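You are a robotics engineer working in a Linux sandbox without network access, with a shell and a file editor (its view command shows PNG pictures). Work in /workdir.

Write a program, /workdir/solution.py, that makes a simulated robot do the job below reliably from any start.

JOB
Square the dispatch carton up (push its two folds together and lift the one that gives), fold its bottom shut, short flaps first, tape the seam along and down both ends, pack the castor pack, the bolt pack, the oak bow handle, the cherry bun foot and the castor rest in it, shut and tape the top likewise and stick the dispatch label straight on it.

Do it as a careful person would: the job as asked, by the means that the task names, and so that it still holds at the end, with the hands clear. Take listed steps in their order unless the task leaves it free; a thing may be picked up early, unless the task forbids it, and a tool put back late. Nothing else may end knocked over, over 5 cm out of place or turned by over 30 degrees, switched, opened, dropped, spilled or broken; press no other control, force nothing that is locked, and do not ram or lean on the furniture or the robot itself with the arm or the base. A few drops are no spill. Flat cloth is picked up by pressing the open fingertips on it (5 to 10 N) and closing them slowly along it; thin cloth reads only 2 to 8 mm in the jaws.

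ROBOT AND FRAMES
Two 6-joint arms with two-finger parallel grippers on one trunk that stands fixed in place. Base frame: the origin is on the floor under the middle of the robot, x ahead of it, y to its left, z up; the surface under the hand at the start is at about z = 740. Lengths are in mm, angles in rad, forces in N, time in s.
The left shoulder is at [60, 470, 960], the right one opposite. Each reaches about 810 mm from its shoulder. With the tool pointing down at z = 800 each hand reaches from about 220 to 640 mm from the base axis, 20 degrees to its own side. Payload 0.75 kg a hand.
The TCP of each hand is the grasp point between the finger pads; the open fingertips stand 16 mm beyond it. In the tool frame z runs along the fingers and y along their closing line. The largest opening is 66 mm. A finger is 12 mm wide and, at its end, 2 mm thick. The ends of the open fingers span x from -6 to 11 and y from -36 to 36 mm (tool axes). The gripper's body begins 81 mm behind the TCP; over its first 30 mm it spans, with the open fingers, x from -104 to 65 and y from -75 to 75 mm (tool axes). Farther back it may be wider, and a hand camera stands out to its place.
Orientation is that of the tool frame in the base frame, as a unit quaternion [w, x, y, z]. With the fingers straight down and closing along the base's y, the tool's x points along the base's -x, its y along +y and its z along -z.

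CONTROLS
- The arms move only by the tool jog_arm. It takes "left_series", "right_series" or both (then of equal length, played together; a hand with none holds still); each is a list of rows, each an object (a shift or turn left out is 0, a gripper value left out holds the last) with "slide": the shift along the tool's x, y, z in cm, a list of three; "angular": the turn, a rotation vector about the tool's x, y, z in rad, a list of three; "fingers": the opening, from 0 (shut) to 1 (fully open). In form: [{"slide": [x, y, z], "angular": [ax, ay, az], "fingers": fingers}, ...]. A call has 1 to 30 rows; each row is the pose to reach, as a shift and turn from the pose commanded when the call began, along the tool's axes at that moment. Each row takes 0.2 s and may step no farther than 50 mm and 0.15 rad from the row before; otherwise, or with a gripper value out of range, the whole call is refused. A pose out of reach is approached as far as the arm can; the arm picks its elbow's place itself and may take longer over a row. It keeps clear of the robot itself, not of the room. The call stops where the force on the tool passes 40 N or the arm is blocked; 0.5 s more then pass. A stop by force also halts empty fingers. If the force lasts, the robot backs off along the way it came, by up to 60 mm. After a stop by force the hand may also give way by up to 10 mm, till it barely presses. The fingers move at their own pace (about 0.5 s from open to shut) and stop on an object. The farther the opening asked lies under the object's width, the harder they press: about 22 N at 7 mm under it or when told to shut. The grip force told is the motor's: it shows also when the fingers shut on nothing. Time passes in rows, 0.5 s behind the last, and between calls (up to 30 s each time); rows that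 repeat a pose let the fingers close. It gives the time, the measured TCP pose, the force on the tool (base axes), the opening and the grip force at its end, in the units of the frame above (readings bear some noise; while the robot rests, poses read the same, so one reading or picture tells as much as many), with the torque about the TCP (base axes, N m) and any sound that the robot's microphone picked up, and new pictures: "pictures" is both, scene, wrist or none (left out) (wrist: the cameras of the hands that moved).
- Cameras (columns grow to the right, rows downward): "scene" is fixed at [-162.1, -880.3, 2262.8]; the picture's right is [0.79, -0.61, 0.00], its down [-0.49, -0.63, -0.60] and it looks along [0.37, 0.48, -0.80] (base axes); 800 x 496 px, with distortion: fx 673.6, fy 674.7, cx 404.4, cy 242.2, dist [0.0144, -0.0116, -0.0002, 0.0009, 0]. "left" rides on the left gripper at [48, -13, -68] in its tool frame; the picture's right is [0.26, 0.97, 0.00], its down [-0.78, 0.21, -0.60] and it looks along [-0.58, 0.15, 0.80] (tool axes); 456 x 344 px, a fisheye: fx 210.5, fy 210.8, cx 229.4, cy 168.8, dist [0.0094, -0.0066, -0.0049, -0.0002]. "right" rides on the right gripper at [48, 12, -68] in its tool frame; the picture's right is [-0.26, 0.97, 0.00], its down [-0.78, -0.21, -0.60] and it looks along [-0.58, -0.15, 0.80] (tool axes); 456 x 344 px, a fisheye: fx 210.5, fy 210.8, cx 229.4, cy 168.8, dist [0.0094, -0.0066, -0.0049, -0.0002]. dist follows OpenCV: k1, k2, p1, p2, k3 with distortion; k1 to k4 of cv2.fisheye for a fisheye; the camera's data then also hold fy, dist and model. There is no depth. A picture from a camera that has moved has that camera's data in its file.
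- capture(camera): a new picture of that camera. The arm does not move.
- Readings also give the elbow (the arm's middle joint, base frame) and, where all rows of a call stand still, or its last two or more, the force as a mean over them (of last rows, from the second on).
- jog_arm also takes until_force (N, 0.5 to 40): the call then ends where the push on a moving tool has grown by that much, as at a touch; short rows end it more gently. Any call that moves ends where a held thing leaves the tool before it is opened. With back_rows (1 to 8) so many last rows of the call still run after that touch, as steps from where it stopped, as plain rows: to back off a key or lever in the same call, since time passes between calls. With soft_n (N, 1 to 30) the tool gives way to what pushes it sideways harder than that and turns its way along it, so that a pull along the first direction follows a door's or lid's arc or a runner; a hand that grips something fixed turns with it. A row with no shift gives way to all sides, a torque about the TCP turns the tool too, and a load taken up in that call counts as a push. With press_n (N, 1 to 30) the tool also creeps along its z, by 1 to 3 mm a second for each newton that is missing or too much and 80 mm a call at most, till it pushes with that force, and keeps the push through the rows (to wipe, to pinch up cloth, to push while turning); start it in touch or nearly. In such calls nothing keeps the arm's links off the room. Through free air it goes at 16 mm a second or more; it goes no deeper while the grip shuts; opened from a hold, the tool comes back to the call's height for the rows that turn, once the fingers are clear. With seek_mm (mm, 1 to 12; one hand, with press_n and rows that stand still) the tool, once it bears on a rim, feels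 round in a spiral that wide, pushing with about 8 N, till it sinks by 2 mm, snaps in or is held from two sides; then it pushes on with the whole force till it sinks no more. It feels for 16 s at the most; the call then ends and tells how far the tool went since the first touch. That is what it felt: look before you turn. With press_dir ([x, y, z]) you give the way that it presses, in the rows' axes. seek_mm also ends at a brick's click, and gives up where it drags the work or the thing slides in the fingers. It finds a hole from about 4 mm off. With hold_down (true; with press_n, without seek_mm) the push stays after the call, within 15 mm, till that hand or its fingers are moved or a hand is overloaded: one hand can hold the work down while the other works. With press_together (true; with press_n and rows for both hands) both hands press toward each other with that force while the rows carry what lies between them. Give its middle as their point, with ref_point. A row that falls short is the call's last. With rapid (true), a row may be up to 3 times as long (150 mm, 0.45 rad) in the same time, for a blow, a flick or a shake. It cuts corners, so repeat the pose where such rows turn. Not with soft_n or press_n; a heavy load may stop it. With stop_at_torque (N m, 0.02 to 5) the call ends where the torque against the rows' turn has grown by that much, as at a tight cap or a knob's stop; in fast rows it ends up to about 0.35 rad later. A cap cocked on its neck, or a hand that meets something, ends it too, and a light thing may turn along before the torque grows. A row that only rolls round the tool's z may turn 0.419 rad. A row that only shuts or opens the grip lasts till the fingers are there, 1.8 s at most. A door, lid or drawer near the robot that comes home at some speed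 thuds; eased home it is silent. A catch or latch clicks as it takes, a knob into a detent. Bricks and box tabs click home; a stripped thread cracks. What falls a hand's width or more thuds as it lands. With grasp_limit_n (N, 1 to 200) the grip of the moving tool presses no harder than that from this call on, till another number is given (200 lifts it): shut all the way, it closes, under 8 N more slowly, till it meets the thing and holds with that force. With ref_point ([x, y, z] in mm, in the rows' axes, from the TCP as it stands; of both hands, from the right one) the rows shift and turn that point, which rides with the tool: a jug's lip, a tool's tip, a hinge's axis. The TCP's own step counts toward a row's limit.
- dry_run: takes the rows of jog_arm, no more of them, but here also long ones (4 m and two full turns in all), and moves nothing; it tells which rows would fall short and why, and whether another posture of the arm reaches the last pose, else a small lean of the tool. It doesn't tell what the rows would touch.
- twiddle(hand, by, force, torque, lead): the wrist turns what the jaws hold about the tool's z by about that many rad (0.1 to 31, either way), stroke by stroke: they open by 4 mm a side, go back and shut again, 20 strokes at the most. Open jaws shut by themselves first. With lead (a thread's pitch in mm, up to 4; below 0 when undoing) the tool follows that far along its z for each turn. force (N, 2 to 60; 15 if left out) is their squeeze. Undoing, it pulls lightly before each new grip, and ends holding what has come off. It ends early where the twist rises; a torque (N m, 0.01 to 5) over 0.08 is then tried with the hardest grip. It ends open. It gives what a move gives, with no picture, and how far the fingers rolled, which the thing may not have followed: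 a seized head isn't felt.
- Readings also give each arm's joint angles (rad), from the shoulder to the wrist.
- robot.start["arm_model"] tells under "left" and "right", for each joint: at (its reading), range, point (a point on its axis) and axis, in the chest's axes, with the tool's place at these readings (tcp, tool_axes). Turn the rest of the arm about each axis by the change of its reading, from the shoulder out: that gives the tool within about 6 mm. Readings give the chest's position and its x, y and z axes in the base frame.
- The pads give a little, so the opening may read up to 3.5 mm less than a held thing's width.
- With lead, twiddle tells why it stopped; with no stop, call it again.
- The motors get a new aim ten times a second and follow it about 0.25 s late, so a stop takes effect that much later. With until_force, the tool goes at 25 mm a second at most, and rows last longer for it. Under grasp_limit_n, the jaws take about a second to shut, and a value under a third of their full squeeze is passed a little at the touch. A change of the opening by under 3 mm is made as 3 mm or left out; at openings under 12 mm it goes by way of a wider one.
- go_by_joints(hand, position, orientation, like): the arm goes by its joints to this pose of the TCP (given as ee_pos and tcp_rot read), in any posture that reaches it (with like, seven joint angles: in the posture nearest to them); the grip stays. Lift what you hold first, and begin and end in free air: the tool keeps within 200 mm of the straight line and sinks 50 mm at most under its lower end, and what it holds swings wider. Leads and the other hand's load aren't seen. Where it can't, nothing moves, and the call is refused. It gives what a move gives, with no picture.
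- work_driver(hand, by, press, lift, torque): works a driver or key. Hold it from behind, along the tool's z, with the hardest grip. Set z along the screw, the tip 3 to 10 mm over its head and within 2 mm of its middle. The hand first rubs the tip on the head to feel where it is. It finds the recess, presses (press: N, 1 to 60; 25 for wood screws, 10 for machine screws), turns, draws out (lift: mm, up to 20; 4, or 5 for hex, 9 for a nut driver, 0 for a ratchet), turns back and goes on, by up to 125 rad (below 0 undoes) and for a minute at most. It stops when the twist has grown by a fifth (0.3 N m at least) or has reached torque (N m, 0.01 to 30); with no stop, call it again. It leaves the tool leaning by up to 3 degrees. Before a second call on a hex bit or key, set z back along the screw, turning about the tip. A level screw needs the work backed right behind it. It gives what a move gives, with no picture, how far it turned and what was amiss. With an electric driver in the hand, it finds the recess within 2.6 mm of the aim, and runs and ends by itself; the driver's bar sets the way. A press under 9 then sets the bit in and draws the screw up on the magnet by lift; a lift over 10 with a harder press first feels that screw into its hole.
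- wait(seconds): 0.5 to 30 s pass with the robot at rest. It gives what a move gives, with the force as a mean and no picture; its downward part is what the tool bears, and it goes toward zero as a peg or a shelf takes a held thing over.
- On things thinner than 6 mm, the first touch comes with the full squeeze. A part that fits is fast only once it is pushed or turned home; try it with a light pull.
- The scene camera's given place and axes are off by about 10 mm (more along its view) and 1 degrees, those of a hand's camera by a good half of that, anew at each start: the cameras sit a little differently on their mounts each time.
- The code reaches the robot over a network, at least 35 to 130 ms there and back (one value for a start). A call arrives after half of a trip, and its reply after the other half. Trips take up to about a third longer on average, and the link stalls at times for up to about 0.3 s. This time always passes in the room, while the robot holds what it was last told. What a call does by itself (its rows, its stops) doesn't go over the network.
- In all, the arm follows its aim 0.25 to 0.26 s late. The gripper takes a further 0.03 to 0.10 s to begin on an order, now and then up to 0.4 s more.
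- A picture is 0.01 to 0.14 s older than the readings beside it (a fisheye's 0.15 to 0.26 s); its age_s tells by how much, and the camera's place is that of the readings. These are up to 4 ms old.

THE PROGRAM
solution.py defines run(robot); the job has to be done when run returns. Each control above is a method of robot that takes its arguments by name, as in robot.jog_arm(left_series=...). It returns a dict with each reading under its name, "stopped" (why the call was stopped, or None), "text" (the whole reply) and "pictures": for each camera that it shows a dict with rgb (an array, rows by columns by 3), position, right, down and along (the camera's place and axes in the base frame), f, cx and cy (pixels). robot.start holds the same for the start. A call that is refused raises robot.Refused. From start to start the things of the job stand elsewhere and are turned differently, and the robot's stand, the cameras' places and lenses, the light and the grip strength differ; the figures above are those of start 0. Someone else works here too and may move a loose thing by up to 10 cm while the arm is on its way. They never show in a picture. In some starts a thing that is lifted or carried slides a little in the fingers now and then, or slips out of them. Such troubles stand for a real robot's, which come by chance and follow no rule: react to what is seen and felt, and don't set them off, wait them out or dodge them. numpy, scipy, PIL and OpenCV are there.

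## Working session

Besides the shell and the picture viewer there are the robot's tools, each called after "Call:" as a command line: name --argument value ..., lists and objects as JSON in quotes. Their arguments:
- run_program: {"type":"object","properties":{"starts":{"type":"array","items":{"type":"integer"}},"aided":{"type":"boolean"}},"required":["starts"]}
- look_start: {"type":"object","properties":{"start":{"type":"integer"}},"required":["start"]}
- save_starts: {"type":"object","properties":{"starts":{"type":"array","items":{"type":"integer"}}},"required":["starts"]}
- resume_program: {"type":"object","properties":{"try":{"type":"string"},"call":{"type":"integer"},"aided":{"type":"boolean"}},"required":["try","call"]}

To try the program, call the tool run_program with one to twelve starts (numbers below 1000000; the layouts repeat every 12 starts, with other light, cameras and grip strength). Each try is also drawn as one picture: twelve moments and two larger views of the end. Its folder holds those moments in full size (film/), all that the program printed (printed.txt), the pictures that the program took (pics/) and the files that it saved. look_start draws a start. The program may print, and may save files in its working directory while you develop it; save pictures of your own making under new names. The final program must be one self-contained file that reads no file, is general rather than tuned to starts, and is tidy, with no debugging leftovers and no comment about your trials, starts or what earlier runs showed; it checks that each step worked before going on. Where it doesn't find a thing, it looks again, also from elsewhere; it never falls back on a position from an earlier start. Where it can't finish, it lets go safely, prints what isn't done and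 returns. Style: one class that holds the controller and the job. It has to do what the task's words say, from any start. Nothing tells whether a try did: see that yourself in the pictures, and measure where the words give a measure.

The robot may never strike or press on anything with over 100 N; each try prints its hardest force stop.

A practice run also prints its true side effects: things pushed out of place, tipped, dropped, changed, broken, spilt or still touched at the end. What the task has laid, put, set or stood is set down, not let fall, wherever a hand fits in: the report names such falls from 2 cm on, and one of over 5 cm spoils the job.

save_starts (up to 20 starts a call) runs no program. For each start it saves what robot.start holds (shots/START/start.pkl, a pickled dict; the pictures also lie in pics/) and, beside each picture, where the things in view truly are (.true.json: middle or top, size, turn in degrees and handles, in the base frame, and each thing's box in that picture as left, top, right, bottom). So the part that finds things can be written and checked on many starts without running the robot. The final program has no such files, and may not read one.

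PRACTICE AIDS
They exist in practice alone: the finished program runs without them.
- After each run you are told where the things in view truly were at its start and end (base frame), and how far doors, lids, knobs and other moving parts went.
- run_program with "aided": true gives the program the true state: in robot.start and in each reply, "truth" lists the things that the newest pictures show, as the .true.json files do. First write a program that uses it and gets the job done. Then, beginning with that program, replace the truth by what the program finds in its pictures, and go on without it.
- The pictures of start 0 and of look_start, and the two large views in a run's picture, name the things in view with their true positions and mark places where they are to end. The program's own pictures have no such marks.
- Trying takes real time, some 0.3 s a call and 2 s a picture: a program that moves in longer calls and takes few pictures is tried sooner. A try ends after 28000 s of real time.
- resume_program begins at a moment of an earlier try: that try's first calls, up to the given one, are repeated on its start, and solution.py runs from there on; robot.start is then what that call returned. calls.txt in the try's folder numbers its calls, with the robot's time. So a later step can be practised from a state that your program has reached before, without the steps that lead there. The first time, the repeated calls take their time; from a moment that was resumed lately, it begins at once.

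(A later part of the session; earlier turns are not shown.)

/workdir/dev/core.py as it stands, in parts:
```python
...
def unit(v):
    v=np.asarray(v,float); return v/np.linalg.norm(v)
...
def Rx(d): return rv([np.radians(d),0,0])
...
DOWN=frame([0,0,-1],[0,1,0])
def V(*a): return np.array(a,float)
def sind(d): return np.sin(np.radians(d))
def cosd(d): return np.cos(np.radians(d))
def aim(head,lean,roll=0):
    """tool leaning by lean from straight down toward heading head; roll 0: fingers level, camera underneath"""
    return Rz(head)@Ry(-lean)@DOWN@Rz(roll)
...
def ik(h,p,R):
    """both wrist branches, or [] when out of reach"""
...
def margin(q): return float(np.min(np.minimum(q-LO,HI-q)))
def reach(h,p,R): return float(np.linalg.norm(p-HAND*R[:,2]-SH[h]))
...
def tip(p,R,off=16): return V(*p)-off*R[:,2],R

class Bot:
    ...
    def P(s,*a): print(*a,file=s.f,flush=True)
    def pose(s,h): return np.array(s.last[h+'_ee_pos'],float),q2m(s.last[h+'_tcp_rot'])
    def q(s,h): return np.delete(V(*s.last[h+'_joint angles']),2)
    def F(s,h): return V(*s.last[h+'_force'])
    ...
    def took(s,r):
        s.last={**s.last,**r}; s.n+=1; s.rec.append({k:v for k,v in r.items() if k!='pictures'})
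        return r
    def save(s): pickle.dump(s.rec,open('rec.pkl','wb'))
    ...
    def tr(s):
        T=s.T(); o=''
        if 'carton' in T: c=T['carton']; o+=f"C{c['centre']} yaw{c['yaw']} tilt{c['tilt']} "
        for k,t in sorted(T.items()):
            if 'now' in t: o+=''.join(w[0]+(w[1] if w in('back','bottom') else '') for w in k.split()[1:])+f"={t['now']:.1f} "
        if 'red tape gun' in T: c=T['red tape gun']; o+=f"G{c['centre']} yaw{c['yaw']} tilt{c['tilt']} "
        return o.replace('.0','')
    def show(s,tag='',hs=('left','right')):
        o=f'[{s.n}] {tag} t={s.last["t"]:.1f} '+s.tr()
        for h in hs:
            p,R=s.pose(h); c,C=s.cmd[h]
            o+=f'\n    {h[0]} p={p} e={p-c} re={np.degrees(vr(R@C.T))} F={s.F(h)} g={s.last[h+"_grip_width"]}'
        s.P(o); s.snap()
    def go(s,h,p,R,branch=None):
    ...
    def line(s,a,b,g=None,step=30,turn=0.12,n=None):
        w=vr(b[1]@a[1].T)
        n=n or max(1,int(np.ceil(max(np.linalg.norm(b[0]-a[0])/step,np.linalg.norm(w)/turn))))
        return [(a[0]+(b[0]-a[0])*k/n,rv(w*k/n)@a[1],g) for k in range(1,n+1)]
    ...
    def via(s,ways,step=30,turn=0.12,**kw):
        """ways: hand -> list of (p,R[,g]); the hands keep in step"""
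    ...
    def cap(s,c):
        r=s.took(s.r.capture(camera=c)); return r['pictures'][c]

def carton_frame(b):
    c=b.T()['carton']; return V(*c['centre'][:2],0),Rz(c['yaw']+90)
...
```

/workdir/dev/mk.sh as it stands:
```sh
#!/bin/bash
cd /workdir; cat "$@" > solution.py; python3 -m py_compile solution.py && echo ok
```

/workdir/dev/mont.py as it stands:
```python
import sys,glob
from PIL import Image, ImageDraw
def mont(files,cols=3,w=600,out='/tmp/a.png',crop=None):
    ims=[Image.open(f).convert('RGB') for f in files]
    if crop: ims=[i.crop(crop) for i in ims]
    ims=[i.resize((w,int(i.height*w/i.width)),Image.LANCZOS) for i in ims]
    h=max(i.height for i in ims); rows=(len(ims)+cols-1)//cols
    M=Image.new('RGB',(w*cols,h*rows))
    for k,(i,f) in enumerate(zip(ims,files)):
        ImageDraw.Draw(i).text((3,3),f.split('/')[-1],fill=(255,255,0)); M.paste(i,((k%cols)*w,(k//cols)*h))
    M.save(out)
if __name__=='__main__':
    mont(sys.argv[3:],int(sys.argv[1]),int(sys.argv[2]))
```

Call:
run_program --starts '[6]' --aided true

```text
start 6: the program ran to its end; ended at 80 s after 40 calls; force stops 4, the hardest at 40 N; side effects: spares carton is still touched; picture: runs/008_start6/film.png
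truly, at the start (base frame, mm): dispatch carton middle [490.0, 40.0, 742.0], turned -90.0 degrees; castor pack middle [709.0, 243.0, 757.0], turned -111.0 degrees; dispatch carton inside top [445.0, 40.0, 828.0], turned -90.0 degrees; bolt pack middle [554.0, 308.0, 755.0], turned 55.0 degrees; oak bow handle middle [440.0, 267.0, 755.0], turned -149.0 degrees; cherry bun foot middle [407.0, 397.0, 759.0], turned -148.0 degrees; castor rest middle [327.0, 278.0, 749.0], turned -41.0 degrees; dispatch label middle [575.0, -490.0, 815.0], turned -90.0 degrees; dispatch carton back bottom flap middle [396.0, -130.0, 752.0], turned to 0.0 degrees (shut 90.0, open 0.0); dispatch carton front bottom flap middle [396.0, 40.0, 742.0], turned to 0.0 degrees (shut 90.0, open 0.0); dispatch carton left bottom flap middle [400.0, 75.0, 749.0], turned to 0.0 degrees (shut 90.0, open 0.0); dispatch carton back wall middle [490.0, -130.0, 752.0], turned to 178.0 degrees (shut 90.0, open 0.0); dispatch carton left wall middle [490.0, 75.0, 749.0], turned to 2.0 degrees (shut 90.0, open 0.0); dispatch carton left top flap middle [580.0, 75.0, 749.0], turned to 0.0 degrees (shut 90.0, open 0.0); dispatch carton back top flap middle [584.0, -130.0, 752.0], turned to 0.0 degrees (shut 90.0, open 0.0); dispatch carton front top flap middle [584.0, 40.0, 742.0], turned to 0.0 degrees (shut 90.0, open 0.0)
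truly, at the end (base frame, mm): dispatch carton middle [525.0, 276.0, 787.0], turned -127.0 degrees; castor pack middle [728.0, 293.0, 757.0], turned -117.0 degrees; dispatch carton inside top [481.0, 291.0, 873.0], turned -127.0 degrees; bolt pack middle [571.0, 347.0, 755.0], turned 52.0 degrees; oak bow handle middle [426.0, 310.0, 748.0], turned -152.0 degrees; cherry bun foot middle [407.0, 397.0, 759.0], turned -148.0 degrees; castor rest middle [326.0, 278.0, 749.0], turned -42.0 degrees; dispatch label middle [575.0, -490.0, 815.0], turned -90.0 degrees; dispatch carton left wall middle [545.0, 303.0, 800.0], turned to 2.0 degrees (shut 90.0, open 0.0); dispatch carton left top flap middle [617.0, 248.0, 800.0], turned to -1.1 degrees (shut 90.0, open 0.0); dispatch carton left bottom flap middle [474.0, 357.0, 801.0], turned to -0.4 degrees (shut 90.0, open 0.0); dispatch carton front top flap middle [600.0, 219.0, 787.0], turned to 0.9 degrees (shut 90.0, open 0.0); dispatch carton front bottom flap middle [450.0, 333.0, 788.0], turned to 0.5 degrees (shut 90.0, open 0.0); dispatch carton right top flap middle [474.0, 61.0, 754.0], turned to 0.3 degrees (shut 90.0, open 0.0); dispatch carton right wall middle [402.0, 115.0, 754.0], turned to 2.0 degrees (shut 90.0, open 0.0); dispatch carton back top flap middle [497.0, 85.0, 766.0], turned to 0.1 degrees (shut 90.0, open 0.0)
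truly, parts that move: dispatch carton back bottom flap turns from 90 (shut) to 0 (open) degrees: 0 at the start, 0 to 0.2 on the way, 0.1 at the end; dispatch carton front bottom flap turns from 90 (shut) to 0 (open) degrees: 0 at the start, 0 to 0.6 on the way, 0.5 at the end; dispatch carton left bottom flap turns from 90 (shut) to 0 (open) degrees: 0 at the start, -0.5 to 0 on the way, -0.4 at the end; dispatch carton back wall turns from 90 (shut) to 0 (open) degrees: 178 at the start, 177.9 to 178 on the way, 178 at the end; dispatch carton left wall turns from 90 (shut) to 0 (open) degrees: 2 at the start, 2 to 2.1 on the way, 2 at the end; dispatch carton left top flap turns from 90 (shut) to 0 (open) degrees: 0 at the start, -1.9 to 0 on the way, -1.1 at the end; dispatch carton back top flap turns from 90 (shut) to 0 (open) degrees: 0 at the start, -1.4 to 0.2 on the way, 0.1 at the end; dispatch carton front top flap turns from 90 (shut) to 0 (open) degrees: 0 at the start, 0 to 2.3 on the way, 0.9 at the end
```

```bash
cd /workdir; d=$(dev/L); cut -c1-250 $d/log.txt | sed 's/ [a-z]*f=[-0-9.]*//g; s/G\[.*//' | awk 'NR<15 || !/^    [lr] /'
```

```text
[6] in t=8.2 C[490, 41, 742] yaw-90 tilt0 baw=178 lw=2 
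    l p=[491.3 175.3 749.3] e=[ 1.3 15.8 -5.8] re=[0.8 0.7 1.1] F=[-3.3  8.4  8.8] g=0.0
    r p=[ 488.2 -258.1  755.7] e=[ -1.8 -16.1  -6.3] re=[-1.1  1.3 -1. ] F=[-5.  -6.1  7.5] g=0.0
  >> 7 ['stopped in row 22 (left hand): the arm was blocked (hand on something outside); the commanded pose is now the measured one']
[7] 28 0 25 t=13.5 C[515, 40, 742] yaw-91 tilt0 baw=178 lw=2 
    l p=[526.9 166.8 750.9] e=[0. 0. 0.] re=[0. 0. 0.] F=[-1.3  0.7  1.3] g=0.0
    r p=[ 509.4 -256.   783.4] e=[0. 0. 0.] re=[0. 0. 0.] F=[0.5 0.5 0.6] g=0.0
[8] wait t=15.1 C[515, 40, 742] yaw-91 tilt0 baw=178 lw=2 
    l p=[527.  166.8 751. ] e=[0.1 0.  0.1] re=[0.1 0.  0. ] F=[-1.8  1.   0.3] g=0.0
    r p=[ 509.6 -255.8  783.2] e=[ 0.2  0.2 -0.2] re=[ 0.1 -0.1  0. ] F=[ 1.7  1.  -0.5] g=0.0
[9]    rest t=17.8 C[501, 78, 769] yaw-95 tilt7 baw=178 lw=2 
    l p=[522.8 203.5 790. ] e=[ -4.2  -3.3 -11. ] re=[ 0.2  1.  -0.4] F=[ 2.   0.  -2.7] g=0.0
    r p=[ 502.  -324.1  802.7] e=[ -7.6   1.7 -10.5] re=[0.  1.8 0.2] F=[ 0.6 -0.6 -1.1] g=0.0
[12] in t=22.1 C[481, 82, 742] yaw-98 tilt0 baw=178 lw=2 
  >> 13 ['stopped in row 22 (left hand): the arm was blocked (hand on something outside); the commanded pose is now the measured one']
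[13] 18 0 25 t=27.2 C[510, 86, 742] yaw-98 tilt0 baw=178 lw=2 
[14]    rest t=29.8 C[510, 85, 742] yaw-98 tilt0 baw=178 lw=2 
[17] in t=34.1 C[510, 86, 742] yaw-98 tilt0 baw=178 lw=2 
  >> 18 ['stopped in row 9 (right hand): the force on the tool passed its limit at 40 N (the readings are from after the stop); the commanded pose is now the measured one']
[18] 18 10 25 t=36.4 C[523, 97, 742] yaw-98 tilt0 baw=178 lw=2 
[19]    rest t=39.0 C[522, 97, 742] yaw-98 tilt0 baw=178 lw=2 
[22] in t=43.3 C[523, 101, 742] yaw-98 tilt0 baw=178 lw=2 
  >> 23 ['stopped in row 21 (left hand): the arm was blocked (hand on something outside); the commanded pose is now the measured one']
[23] 12 10 25 t=47.9 C[543, 109, 745] yaw-97 tilt1 baw=177.9 lw=2.1 
[24]    rest t=50.5 C[543, 109, 742] yaw-97 tilt0 baw=178 lw=2 
[27] in t=55.0 C[543, 110, 742] yaw-97 tilt0 baw=178 lw=2 
  >> 28 ['stopped in row 12 (right hand): the force on the tool passed its limit at 40 N (the readings are from after the stop); the commanded pose is now the measured one']
[28] 28 12 25 t=57.8 C[558, 117, 742] yaw-96 tilt0 baw=178 lw=2 
[29] wait t=59.5 C[558, 117, 742] yaw-96 tilt0 baw=178 lw=2 
[30]    rest t=62.1 C[540, 154, 768] yaw-104 tilt6 baw=178 lw=2 
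[33] in t=66.5 C[531, 171, 768] yaw-112 tilt12 baw=178 lw=2 
  >> 34 ['stopped in row 10 (right hand): the force on the tool passed its limit at 40 N (the readings are from after the stop); the commanded pose is now the measured one']
[34] 18 10 18 t=69.1 C[535, 171, 768] yaw-112 tilt12 baw=178 lw=2 
[35]    rest t=71.8 C[532, 210, 785] yaw-115 tilt10 baw=178 lw=2 
[38] in t=76.3 C[517, 238, 771] yaw-126 tilt1 baw=178 lw=2 
  >> 39 ['stopped in row 3 (right hand): the force on the tool passed its limit at 40 N (the readings are from after the stop); the commanded pose is now the measured one']
[39] 28 0 18 t=77.5 C[518, 239, 771] yaw-126 tilt1 baw=178 lw=2 
[40]    rest t=80.1 C[525, 276, 786] yaw-127 tilt10 baw=178 lw=2 
```

```bash
cd /workdir; cat > dev/e1.py <<'EOF'
def run(robot):
    b=Bot(robot)
    RL=Rx(-28)@DOWN; RR=Rx(0)@DOWN
    b.cmd={'left':tip((428,115,748),RL),'right':tip((428,-80-122*cosd(20),749+170*sind(20)),RR)}
    def arc(a,o=12): return tip((450,-76-174*cosd(a)+o,752+174*sind(a)-14*sind(a)),Rx(a*.3)@DOWN)
    b.via({'left':[tip((445,150,746),RL)],'right':[arc(24)]},step=8); b.show('25')
    for a in (40,55,70):
        b.via({'right':[arc(a-7),arc(a)]},step=10); b.show(f'a{a}',['right'])
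    b.cap('scene'); b.show()
    for a in (60,50,40,30):
        b.via({'right':[arc(a,0)]},step=6); b.show(f'back{a}',['right'])
    b.via({'right':[arc(30,-30)]},step=5); b.show('back',['right'])
    b.took(b.r.wait(seconds=10)); b.show('wait',[])
    b.cap('scene')
    b.go('right',(270,-230,800),aim(0,45)); b.cap('right')
    b.save()
EOF
dev/mk.sh dev/core.py dev/e1.py
```

```text
ok
```

Call:
resume_program --try "runs/005_start10" --call 14 --aided true

```text
start 10: the program crashed; ended at 43 s after 13 calls; force stops 0; side effects: spares carton left is still touched; picture: runs/009_start10/film.png
truly, at the start (base frame, mm): dispatch carton middle [440.0, 40.0, 742.0], turned -90.0 degrees; castor pack middle [640.0, 226.0, 757.0], turned 125.0 degrees; dispatch carton inside top [395.0, 40.0, 828.0], turned -90.0 degrees; bolt pack middle [482.0, 369.0, 755.0], turned -172.0 degrees; oak bow handle middle [429.0, 223.0, 755.0], turned -171.0 degrees; cherry bun foot middle [325.0, 225.0, 759.0], turned -90.0 degrees; castor rest middle [356.0, 353.0, 749.0], turned -173.0 degrees; dispatch label middle [525.0, -490.0, 815.0], turned -90.0 degrees; dispatch carton back bottom flap middle [346.0, -130.0, 752.0], turned to 0.0 degrees (shut 90.0, open 0.0); dispatch carton right bottom flap middle [350.0, -165.0, 745.0], turned to -0.0 degrees (shut 90.0, open 0.0); dispatch carton front bottom flap middle [346.0, 40.0, 742.0], turned to 0.0 degrees (shut 90.0, open 0.0); dispatch carton left bottom flap middle [350.0, 75.0, 749.0], turned to 0.0 degrees (shut 90.0, open 0.0); dispatch carton back wall middle [440.0, -130.0, 752.0], turned to 178.0 degrees (shut 90.0, open 0.0); dispatch carton right wall middle [440.0, -165.0, 745.0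], turned to 2.0 degrees (shut 90.0, open 0.0); dispatch carton left wall middle [440.0, 75.0, 749.0], turned to 2.0 degrees (shut 90.0, open 0.0); dispatch carton back top flap middle [534.0, -130.0, 752.0], turned to 0.0 degrees (shut 90.0, open 0.0)
truly, at the end (base frame, mm): dispatch carton middle [454.0, 39.0, 742.0], turned -89.0 degrees; castor pack middle [640.0, 226.0, 757.0], turned 125.0 degrees; dispatch carton inside top [409.0, 38.0, 828.0], turned -89.0 degrees; bolt pack middle [482.0, 369.0, 755.0], turned -172.0 degrees; oak bow handle middle [510.0, 230.0, 755.0], turned -171.0 degrees; cherry bun foot middle [325.0, 225.0, 759.0], turned -90.0 degrees; castor rest middle [356.0, 353.0, 749.0], turned -173.0 degrees; dispatch label middle [525.0, -490.0, 815.0], turned -90.0 degrees; dispatch carton left wall middle [453.0, 79.0, 771.0], turned to 17.6 degrees (shut 90.0, open 0.0); red tape gun middle [449.0, -349.0, 769.0], turned 0.0 degrees; dispatch carton right wall middle [458.0, -163.0, 768.0], turned to 17.6 degrees (shut 90.0, open 0.0); dispatch carton left top flap middle [543.0, 81.0, 771.0], turned to 0.0 degrees (shut 90.0, open 0.0); dispatch carton left bottom flap middle [363.0, 77.0, 771.0], turned to 0.0 degrees (shut 90.0, open 0.0); dispatch carton right bottom flap middle [368.0, -165.0, 767.0], turned to -0.0 degrees (shut 90.0, open 0.0); dispatch carton back wall middle [457.0, -123.0, 797.0], turned to 162.4 degrees (shut 90.0, open 0.0); dispatch carton right top flap middle [548.0, -160.0, 767.0], turned to -0.0 degrees (shut 90.0, open 0.0)
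truly, parts that move: dispatch carton back bottom flap turns from 90 (shut) to 0 (open) degrees: 0 at the start, 0 to 0 on the way, 0 at the end; dispatch carton right bottom flap turns from 90 (shut) to 0 (open) degrees: -0 at the start, -0 to -0 on the way, -0 at the end; dispatch carton front bottom flap turns from 90 (shut) to 0 (open) degrees: 0 at the start, 0 to 0 on the way, 0 at the end; dispatch carton left bottom flap turns from 90 (shut) to 0 (open) degrees: 0 at the start, 0 to 0 on the way, 0 at the end; dispatch carton back wall turns from 90 (shut) to 0 (open) degrees: 178 at the start, 109.7 to 178 on the way, 162.4 at the end; dispatch carton right wall turns from 90 (shut) to 0 (open) degrees: 2 at the start, 2 to 70.3 on the way, 17.6 at the end; dispatch carton left wall turns from 90 (shut) to 0 (open) degrees: 2 at the start, 2 to 70.3 on the way, 17.6 at the end; dispatch carton back top flap turns from 90 (shut) to 0 (open) degrees: 0 at the start, 0 to 0 on the way, 0 at the end
Traceback (most recent call last):
  File "solution.py", line 164, in run
    b.go('right',(270,-230,800),aim(0,45)); b.cap('right')
    ~~~~^^^^^^^^^^^^^^^^^^^^^^^^^^^^^^^^^^
  File "solution.py", line 90, in go
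    r=s.took(s.r.go_by_joints(hand=h,position=[float(x) for x in p],orientation=m2q(R),**kw)); s.cmd[h]=(p,R)
             ~~~~~~~~~~~~~~~~^^^^^^^^^^^^^^^^^^^^^^^^^^^^^^^^^^^^^^^^^^^^^^^^^^^^^^^^^^^^^^^
Refused: it found no way there; nothing moved
```

```bash
cd /workdir; d=$(dev/L); cut -c1-250 $d/log.txt | sed 's/G\[.*//'; python3 dev/mont.py 3 640 $(ls $d/pics/*.png | tail -3)
```

```text
[1] 25 t=17.9 C[457, 47, 742] yaw-90 tilt0 baw=158.6 lbof=0 ltf=0 lw=21.4 rbof=0 rtf=-0 rw=21.4 
    l p=[448.1 171.6 751.3] e=[ 3.1 14.1 -8.8] re=[1.  0.5 1.1] F=[ 0.2  6.  -0.4] g=0.0
    r p=[ 448.6 -239.   815.6] e=[ -1.4 -14.  -17.4] re=[-2.   1.9 -0.9] F=[ 3.4 -4.2 -1.5] g=0.0
[2] a40 t=19.6 C[457, 47, 742] yaw-90 tilt0 baw=145.6 lbof=0 ltf=0 lw=34.4 rbof=0 rtf=-0 rw=34.4 
    r p=[ 449.9 -221.7  849.2] e=[ -0.1 -21.1 -21.3] re=[-2.2  2.2 -1.6] F=[-1.  -5.6 -0.5] g=0.0
[3] a55 t=21.4 C[460, 48, 742] yaw-89 tilt0 babof=0 baw=129.9 lbof=0 ltf=0 lw=50.1 rbof=0 rtf=-0 rw=50.1 
    r p=[ 456.6 -192.3  883.8] e=[  6.6 -24.  -14.6] re=[-2.2  1.6 -1.5] F=[-1.2 -8.4  4. ] g=0.0
[4] a70 t=23.2 C[460, 47, 743] yaw-89 tilt0 babof=0 baw=109.9 lbof=0 ltf=0 lw=70.1 rbof=0 rtf=-0 rw=70.1 
    r p=[ 456.5 -145.   910.6] e=[  6.5 -15.8  -6.7] re=[-1.2  0.5 -1.5] F=[-2.  -4.2  3.2] g=0.0
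[5]  t=23.2 C[460, 47, 743] yaw-89 tilt0 babof=0 baw=109.7 lbof=0 ltf=0 lw=70.3 rbof=0 rtf=-0 rw=70.3 
    l p=[448.3 173.3 750.5] e=[ 3.3 15.8 -9.6] re=[0.9 0.8 1.3] F=[ 0.5  3.5 -0.7] g=0.0
    r p=[ 456.5 -145.   910.6] e=[  6.5 -15.8  -6.7] re=[-1.2  0.5 -1.5] F=[-2.  -4.2  3.2] g=0.0
[6] back60 t=25.3 C[457, 43, 742] yaw-89 tilt0 babof=0 baw=118.1 lbof=0 ltf=0 lw=61.9 rbof=0 rtf=-0 rw=61.9 
    r p=[ 449.8 -171.   891.2] e=[ -0.2  -3.1 -14.6] re=[-1.   1.5 -0.2] F=[3.4 0.1 0.7] g=0.0
[7] back50 t=27.0 C[456, 42, 742] yaw-89 tilt0 babof=0 baw=127.3 lbof=0 ltf=0 lw=52.7 rbof=0 rtf=-0 rw=52.7 
    r p=[ 448.7 -194.4  875.9] e=[ -1.3  -2.4 -14.1] re=[-1.   1.7 -0.2] F=[3.  0.3 0.5] g=0.0
[8] back40 t=28.6 C[455, 40, 742] yaw-89 tilt0 babof=0 baw=134.3 lbof=0 ltf=0 lw=45.7 rbof=0 rtf=-0 rw=45.7 
    r p=[ 447.9 -211.9  862.4] e=[-2.1  0.7 -8.1] re=[-0.5  1.2  0. ] F=[1.9 0.2 0.4] g=0.0
[9] back30 t=30.2 C[455, 40, 742] yaw-89 tilt0 baw=143.6 lbof=0 ltf=0 lw=36.4 rbof=-0 rtf=-0 rw=36.4 
    r p=[ 449.  -229.   843.5] e=[-1.   0.2 -4.3] re=[-0.3  0.4  0.3] F=[ 0.5 -1.5  0.5] g=0.0
[10] back t=32.0 C[454, 40, 742] yaw-89 tilt0 baw=162.4 lbof=0 ltf=0 lw=17.6 rbof=-0 rtf=-0 rw=17.6 
    r p=[ 444.9 -258.7  833.8] e=[ -5.1   0.5 -14. ] re=[-1.   1.6  0. ] F=[ 2.3  0.9 -0.7] g=0.0
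[11] wait t=42.6 C[454, 39, 742] yaw-89 tilt0 baw=162.4 lbof=0 ltf=0 lw=17.6 rbof=-0 rtf=-0 rw=17.6 
```

View /tmp/a.png

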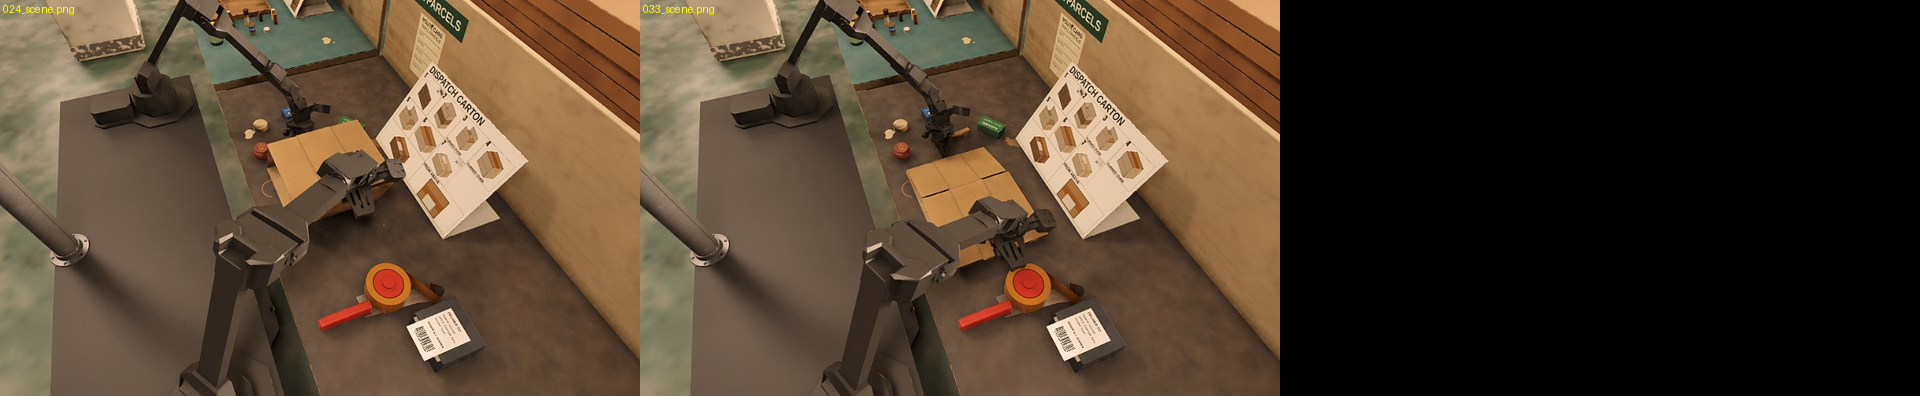

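```bash
cd /workdir; cat > dev/e1.py <<'EOF'
def run(robot):
    b=Bot(robot)
    b.go('right',(420,-270,860),DOWN)
    b.go('left',*tip((440,185,860),Rx(-20)@DOWN)); b.cap('scene')
    def st(): 
        T=b.T(); return '%.1f/%d(%.0f,%.0f)'%(T['carton left wall']['now'],T['carton']['tilt'],b.F('left')[1],b.F('right')[1])
    for RL0,gL,o,lR in [(aim(-90,15),0.6,40,0),(aim(-90,15),0.6,40,14),(aim(-90,8),0.6,40,8),(Rx(-15)@DOWN,0,40,14),(Rx(-30)@DOWN,0.07,40,8),(aim(-90,22),0.6,40,8),(aim(-90,15),0.6,28,14)]:
        c,C=carton_frame(b)
        W=lambda x,y,z: c+C@V(x,y,z)
        RL=C@RL0; RR=lambda l: C@Rx(l)@DOWN
        b.go('left',*tip(W(0,140,800),RL)); b.go('right',*tip(W(0,-303,800),RR(lR)))
        b.via({'left':[(*tip(W(0,140,770),RL),gL),tip(W(0,140,746),RL),tip(W(0,120,746),RL),tip(W(-o*.4,125-o,750),RL)],'right':[(*tip(W(0,-303,770),RR(lR)),0),tip(W(0,-303,748),RR(lR)),tip(W(0,-290,748),RR(lR)),tip(W(-o*.2,-295+o,752),RR(lR))]},step=12)
        out=st()
        b.via({'right':[tip(W(-o*.2,-292+o,790),RR(lR))]},step=6); out+=' lift '+st(); b.show()
        for l in (lR,8,14,20,26):
            if b.T()['carton left wall']['now']>4: break
            if l<lR: continue
            b.via({'right':[tip(W(-o*.2,-292+o,790),RR(l))]*3},step=6); out+=f' l{l} '+st()
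        b.P('RESULT',out)
        b.via({'right':[tip(W(0,-290,755),RR(lR)),tip(W(0,-315,750),RR(lR)),tip(W(0,-315,800),RR(lR))],'left':[tip(W(0,115,745),RL),tip(W(0,145,745),RL),tip(W(0,145,800),RL)]},step=12)
        b.P('   rest',b.tr())
    b.save()
EOF
dev/mk.sh dev/core.py dev/e1.py
```

```text
ok
```

Call:
run_program --starts '[6]' --aided true

```text
start 6: the program ran to its end; ended at 114 s after 68 calls; force stops 0; side effects: none; picture: runs/010_start6/film.png
truly, at the start (base frame, mm): dispatch carton middle [490.0, 40.0, 742.0], turned -90.0 degrees; castor pack middle [709.0, 243.0, 757.0], turned -111.0 degrees; dispatch carton inside top [445.0, 40.0, 828.0], turned -90.0 degrees; bolt pack middle [554.0, 308.0, 755.0], turned 55.0 degrees; oak bow handle middle [440.0, 267.0, 755.0], turned -149.0 degrees; cherry bun foot middle [407.0, 397.0, 759.0], turned -148.0 degrees; castor rest middle [327.0, 278.0, 749.0], turned -41.0 degrees; dispatch label middle [575.0, -490.0, 815.0], turned -90.0 degrees; dispatch carton back bottom flap middle [396.0, -130.0, 752.0], turned to 0.0 degrees (shut 90.0, open 0.0); dispatch carton front bottom flap middle [396.0, 40.0, 742.0], turned to 0.0 degrees (shut 90.0, open 0.0); dispatch carton left bottom flap middle [400.0, 75.0, 749.0], turned to 0.0 degrees (shut 90.0, open 0.0); dispatch carton back wall middle [490.0, -130.0, 752.0], turned to 178.0 degrees (shut 90.0, open 0.0); dispatch carton left wall middle [490.0, 75.0, 749.0], turned to 2.0 degrees (shut 90.0, open 0.0); dispatch carton left top flap middle [580.0, 75.0, 749.0], turned to 0.0 degrees (shut 90.0, open 0.0); dispatch carton back top flap middle [584.0, -130.0, 752.0], turned to 0.0 degrees (shut 90.0,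 open 0.0); dispatch carton front top flap middle [584.0, 40.0, 742.0], turned to 0.0 degrees (shut 90.0, open 0.0)
truly, at the end (base frame, mm): dispatch carton middle [484.0, 45.0, 742.0], turned -90.0 degrees; castor pack middle [709.0, 243.0, 757.0], turned -111.0 degrees; dispatch carton inside top [439.0, 46.0, 828.0], turned -90.0 degrees; bolt pack middle [554.0, 308.0, 755.0], turned 55.0 degrees; oak bow handle middle [440.0, 267.0, 755.0], turned -149.0 degrees; cherry bun foot middle [407.0, 397.0, 759.0], turned -148.0 degrees; castor rest middle [327.0, 278.0, 749.0], turned -41.0 degrees; dispatch label middle [575.0, -490.0, 815.0], turned -90.0 degrees; red tape gun middle [500.0, -360.0, 769.0], turned 1.0 degrees; dispatch carton right wall middle [483.0, -160.0, 745.0], turned to 2.0 degrees (shut 90.0, open 0.0); dispatch carton left wall middle [484.0, 80.0, 749.0], turned to 2.0 degrees (shut 90.0, open 0.0); dispatch carton right bottom flap middle [393.0, -159.0, 745.0], turned to 0.0 degrees (shut 90.0, open 0.0); dispatch carton left bottom flap middle [394.0, 81.0, 749.0], turned to 0.0 degrees (shut 90.0, open 0.0); dispatch carton back wall middle [483.0, -125.0, 752.0], turned to 178.0 degrees (shut 90.0, open 0.0); dispatch carton left top flap middle [574.0, 80.0, 749.0], turned to 0.0 degrees (shut 90.0, open 0.0); dispatch carton back bottom flap middle [389.0, -124.0, 751.0], turned to 0.3 degrees (shut 90.0, open 0.0)
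truly, parts that move: dispatch carton back bottom flap turns from 90 (shut) to 0 (open) degrees: 0 at the start, 0 to 0.3 on the way, 0.3 at the end; dispatch carton front bottom flap turns from 90 (shut) to 0 (open) degrees: 0 at the start, 0 to 0.3 on the way, 0.2 at the end; dispatch carton left bottom flap turns from 90 (shut) to 0 (open) degrees: 0 at the start, 0 to 0 on the way, 0 at the end; dispatch carton back wall turns from 90 (shut) to 0 (open) degrees: 178 at the start, 168.2 to 178 on the way, 178 at the end; dispatch carton left wall turns from 90 (shut) to 0 (open) degrees: 2 at the start, 2 to 11.8 on the way, 2 at the end; dispatch carton left top flap turns from 90 (shut) to 0 (open) degrees: 0 at the start, 0 to 0 on the way, 0 at the end; dispatch carton back top flap turns from 90 (shut) to 0 (open) degrees: 0 at the start, 0 to 0.3 on the way, 0.3 at the end; dispatch carton front top flap turns from 90 (shut) to 0 (open) degrees: 0 at the start, 0 to 0.2 on the way, 0.2 at the end
```

```bash
cd /workdir; d=$(dev/L); cut -c1-250 $d/log.txt | sed 's/ [a-z]*f=[-0-9.]*//g; s/G\[.*//' | grep -v '^\['
```

```text
    l p=[491.8 167.3 757.4] e=[17.8 38.2 -8.1] re=[2.  0.6 2.4] F=[-1.7 14.5  6.7] g=40.1
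    r p=[ 484.3 -249.6  781.1] e=[  2.3 -37.6 -24.9] re=[-3.   2.8 -2.5] F=[ -0.9 -10.8  -2. ] g=0.0
RESULT 2.0/0(16,-12) lift 2.0/3(14,-11) l0 2.0/3(14,-11) l8 2.0/4(16,-11) l14 2.0/4(16,-10) l20 2.0/4(15,-10) l26 2.0/4(13,-10)
   rest C[488, 42, 742] yaw-90 tilt0 baw=178 lw=2 
    l p=[488.3 168.1 757.4] e=[16.3 37.  -8.1] re=[1.8 0.6 2.4] F=[-2.4 12.4  7.2] g=40.1
    r p=[ 481.6 -247.8  782. ] e=[  1.6 -33.9 -23.5] re=[-2.3  2.7 -2.6] F=[ 0.7 -9.2 -2.4] g=0.0
RESULT 2.0/0(16,-10) lift 2.0/3(12,-9) l14 2.0/4(13,-10) l14 2.0/4(13,-10) l20 2.0/4(15,-12) l26 2.0/4(15,-11)
   rest C[487, 43, 742] yaw-91 tilt0 baw=178 lw=2 
    l p=[490.3 171.7 756.7] e=[17.8 41.2 -9.1] re=[2.2 0.9 2.7] F=[-2.5 13.3  4.9] g=39.8
    r p=[ 475.5 -244.   781.3] e=[  0.9 -33.  -24.5] re=[-2.4  3.  -2.2] F=[-0.5 -9.4 -1.8] g=0.0
RESULT 2.0/0(14,-11) lift 2.0/3(13,-9) l8 2.0/3(13,-10) l8 2.0/3(13,-11) l14 2.0/4(15,-11) l20 2.0/4(14,-10) l26 2.0/4(15,-9)
   rest C[486, 49, 742] yaw-90 tilt0 baw=178 lw=2 
    l p=[481.6 172.6 753.2] e=[ 11.6  34.5 -12.3] re=[2.1 1.2 2. ] F=[-2.  12.7  3.4] g=0.0
    r p=[ 481.5 -244.8  780.6] e=[  3.5 -37.9 -24.9] re=[-2.4  2.9 -2.7] F=[ -0.3 -11.   -1.6] g=0.0
RESULT 2.0/0(12,-11) lift 2.0/3(13,-11) l14 2.0/4(13,-12) l14 2.0/4(13,-12) l20 2.0/4(14,-13) l26 2.0/4(13,-12)
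   rest C[486, 47, 742] yaw-90 tilt0 baw=178 lw=2 
    l p=[483.6 178.7 750. ] e=[ 13.6  38.7 -13.9] re=[2.  1.3 2.7] F=[-5.4 16.5  5.7] g=2.4
    r p=[ 482.7 -248.8  780. ] e=[  4.7 -41.6 -25.8] re=[-2.8  2.8 -2.8] F=[ -1.4 -12.6  -1.4] g=0.0
RESULT 2.0/0(15,-14) lift 2.0/3(16,-13) l8 2.0/3(16,-13) l8 2.0/3(17,-13) l14 11.8/0(16,-13)
   rest C[485, 44, 742] yaw-89 tilt0 baw=178 lw=2 
    l p=[484.3 173.7 756.7] e=[16.9 39.  -8.1] re=[1.5 0.6 3.3] F=[-2.4 14.4  7.7] g=40.1
    r p=[ 483.  -246.5  780.8] e=[  1.6 -36.2 -25. ] re=[-2.6  2.9 -2.8] F=[  0.3 -10.5  -2. ] g=0.0
RESULT 2.0/0(16,-12) lift 2.0/3(14,-10) l8 2.0/3(16,-10) l8 2.0/3(15,-12) l14 2.0/4(15,-11) l20 2.0/4(15,-12) l26 2.0/4(15,-11)
   rest C[487, 43, 742] yaw-90 tilt0 baw=178 lw=2 
    l p=[486.2 170.7 757.7] e=[10.4 26.6 -7.8] re=[1.3 0.7 2.2] F=[-2.   8.3  4.4] g=40.1
    r p=[ 477.6 -245.7  782.9] e=[ -3.8 -20.8 -22.6] re=[-1.7  2.8 -1.4] F=[ 0.1 -6.4 -2.3] g=0.0
RESULT 2.0/0(8,-7) lift 2.0/4(8,-6) l14 2.0/4(9,-6) l14 2.0/4(10,-7) l20 2.0/4(8,-6) l26 2.0/4(8,-7)
   rest C[484, 45, 742] yaw-90 tilt0 baw=178 lw=2 
```

```bash
cd /workdir; cat >> dev/core.py <<'EOF'
def project(cam,P):
    P=np.asarray(P,float); A=np.array([cam['right'],cam['down'],cam['along']],float)
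    c=(P-np.asarray(cam['position'],float))@A.T; k=cam['dist']
    if cam['model']=='fisheye':
        r=np.hypot(c[...,0],c[...,1])+1e-9; t=np.arctan2(r,c[...,2]); t2=t*t
        s=t*(1+t2*(k[0]+t2*(k[1]+t2*(k[2]+t2*k[3]))))/r; x,y=c[...,0]*s,c[...,1]*s
        x=np.where(t<1.4,x,1e3)
    else:
        z=np.maximum(c[...,2],1e-6); x,y=c[...,0]/z,c[...,1]/z; r2=x*x+y*y; s=1+r2*(k[0]+r2*(k[1]+r2*k[4]))
        x,y=x*s+2*k[2]*x*y+k[3]*(r2+2*x*x),y*s+k[2]*(r2+2*y*y)+2*k[3]*x*y
        x=np.where(r2<4,x,1e3)
    return np.stack([cam['f']*x+cam['cx'],cam['fy']*y+cam['cy']],-1)
def loadcam(f):
    c=json.load(open(f.replace('.png','.json'))); c['rgb']=cv2.imread(f)[...,::-1].copy(); return c
def plan_view(cam,x0,x1,y0,y1,z,s=3,grid=20):
    X,Y=np.meshgrid(np.arange(x0,x1,1/s),np.arange(y1,y0,-1/s))
    uv=project(cam,np.stack([X,Y,X*0+z],-1)).astype(np.float32)
    im=cv2.remap(cam['rgb'],uv[...,0],uv[...,1],cv2.INTER_CUBIC)
    if grid:
        o=im.copy()
        for x in range(int(np.ceil(x0/grid))*grid,int(x1),grid): cv2.line(o,(int((x-x0)*s),0),(int((x-x0)*s),9999),(0,255,255),1); cv2.putText(im,str(x),(int((x-x0)*s),10),0,.35,(255,255,255))
        for y in range(int(np.ceil(y0/grid))*grid,int(y1),grid): cv2.line(o,(0,int((y1-y)*s)),(9999,int((y1-y)*s)),(0,255,255),1); cv2.putText(im,str(y),(0,int((y1-y)*s)),0,.35,(255,255,255))
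        im=cv2.addWeighted(im,.75,o,.25,0)
    return im
EOF
cat > /tmp/t.py <<'EOF'
exec(open('/workdir/dev/core.py').read())
a=loadcam('/workdir/runs/003_start10/pics/000_scene.png'); a['rgb']=pickle.load(open('/workdir/shots/10/start.pkl','rb'))['pictures']['scene']['rgb']
b=loadcam('/workdir/runs/003_start10/pics/005_right.png');c=loadcam('/workdir/runs/003_start10/pics/008_right.png')
im=np.vstack([plan_view(a,270,640,-440,-260,795,4),np.hstack([plan_view(b,455,640,-440,-260,795,4),plan_view(c,455,640,-440,-260,795,4)])])
cv2.imwrite('/tmp/a.png',im[...,::-1])
EOF
python3 /tmp/t.py
```

```text
(no output)
```

View /tmp/a.png

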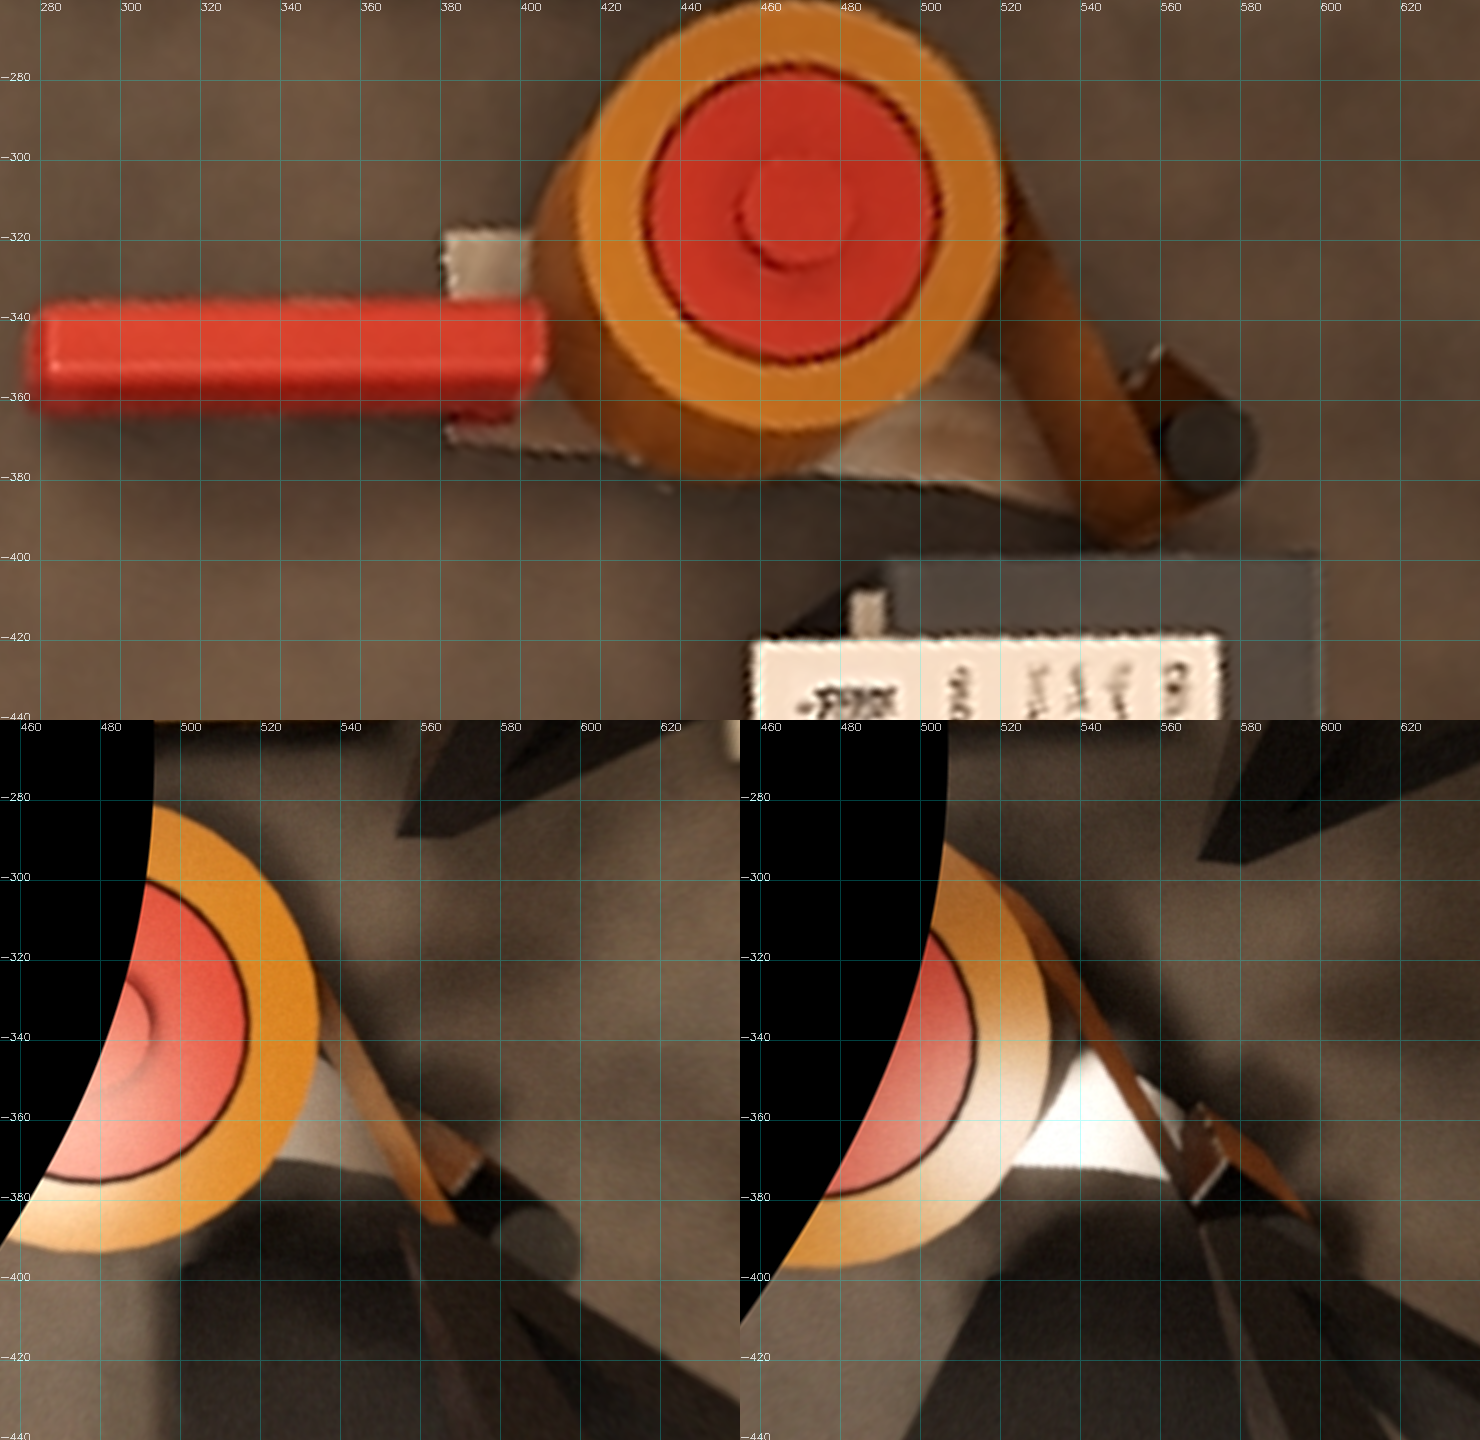

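```bash
cd /workdir
cat > dev/e1.py <<'EOF'
CAM={'left':(V(48,-13,-68),np.array([[.26,.97,0],[-.78,.21,-.6],[-.58,.15,.8]]).T),'right':(V(48,12,-68),np.array([[-.26,.97,0],[-.78,-.21,-.6],[-.58,-.15,.8]]).T)}
def run(robot):
    b=Bot(robot); rng=np.random.default_rng(1)
    c,C=carton_frame(b); mid=c+C@V(0,-85,750)
    park={'left':(250,400,1050),'right':(250,-400,1050)}
    out=[]
    for h,o in(('right','left'),('left','right')):
        b.go(o,park[o],DOWN); k=0
        while k<16:
            p=mid+V(rng.uniform(-200,60),rng.uniform(-60,280)*(1 if h=='left' else -1),rng.uniform(170,330))
            R=aim(rng.uniform(-180,180),rng.uniform(0,65),rng.uniform(-180,180))
            cp=p+R@CAM[h][0]; d=(R@CAM[h][1]).T@unit(mid-cp)
            if abs(d[0])>.25 or not -.35<d[1]<-.05 or d[2]<0: continue
            qs=[q for q in ik(h,p,R) if margin(q)>.15 and abs(q[3])<1.7]
            if not qs or (p-200*R[:,2])[0]<170 or reach(h,p,R)>595: continue
            try: b.go(h,p,R)
            except robot.Refused: continue
            cam=b.cap(h); k+=1
            out.append(dict(h=h,cam=cam,q=b.q(h),pose=b.pose(h),cmd=b.cmd[h],F=b.F(h),T=b.T()))
    pickle.dump(out,open('views.pkl','wb'))
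EOF
dev/mk.sh dev/core.py dev/e1.py
```

```text
ok
```

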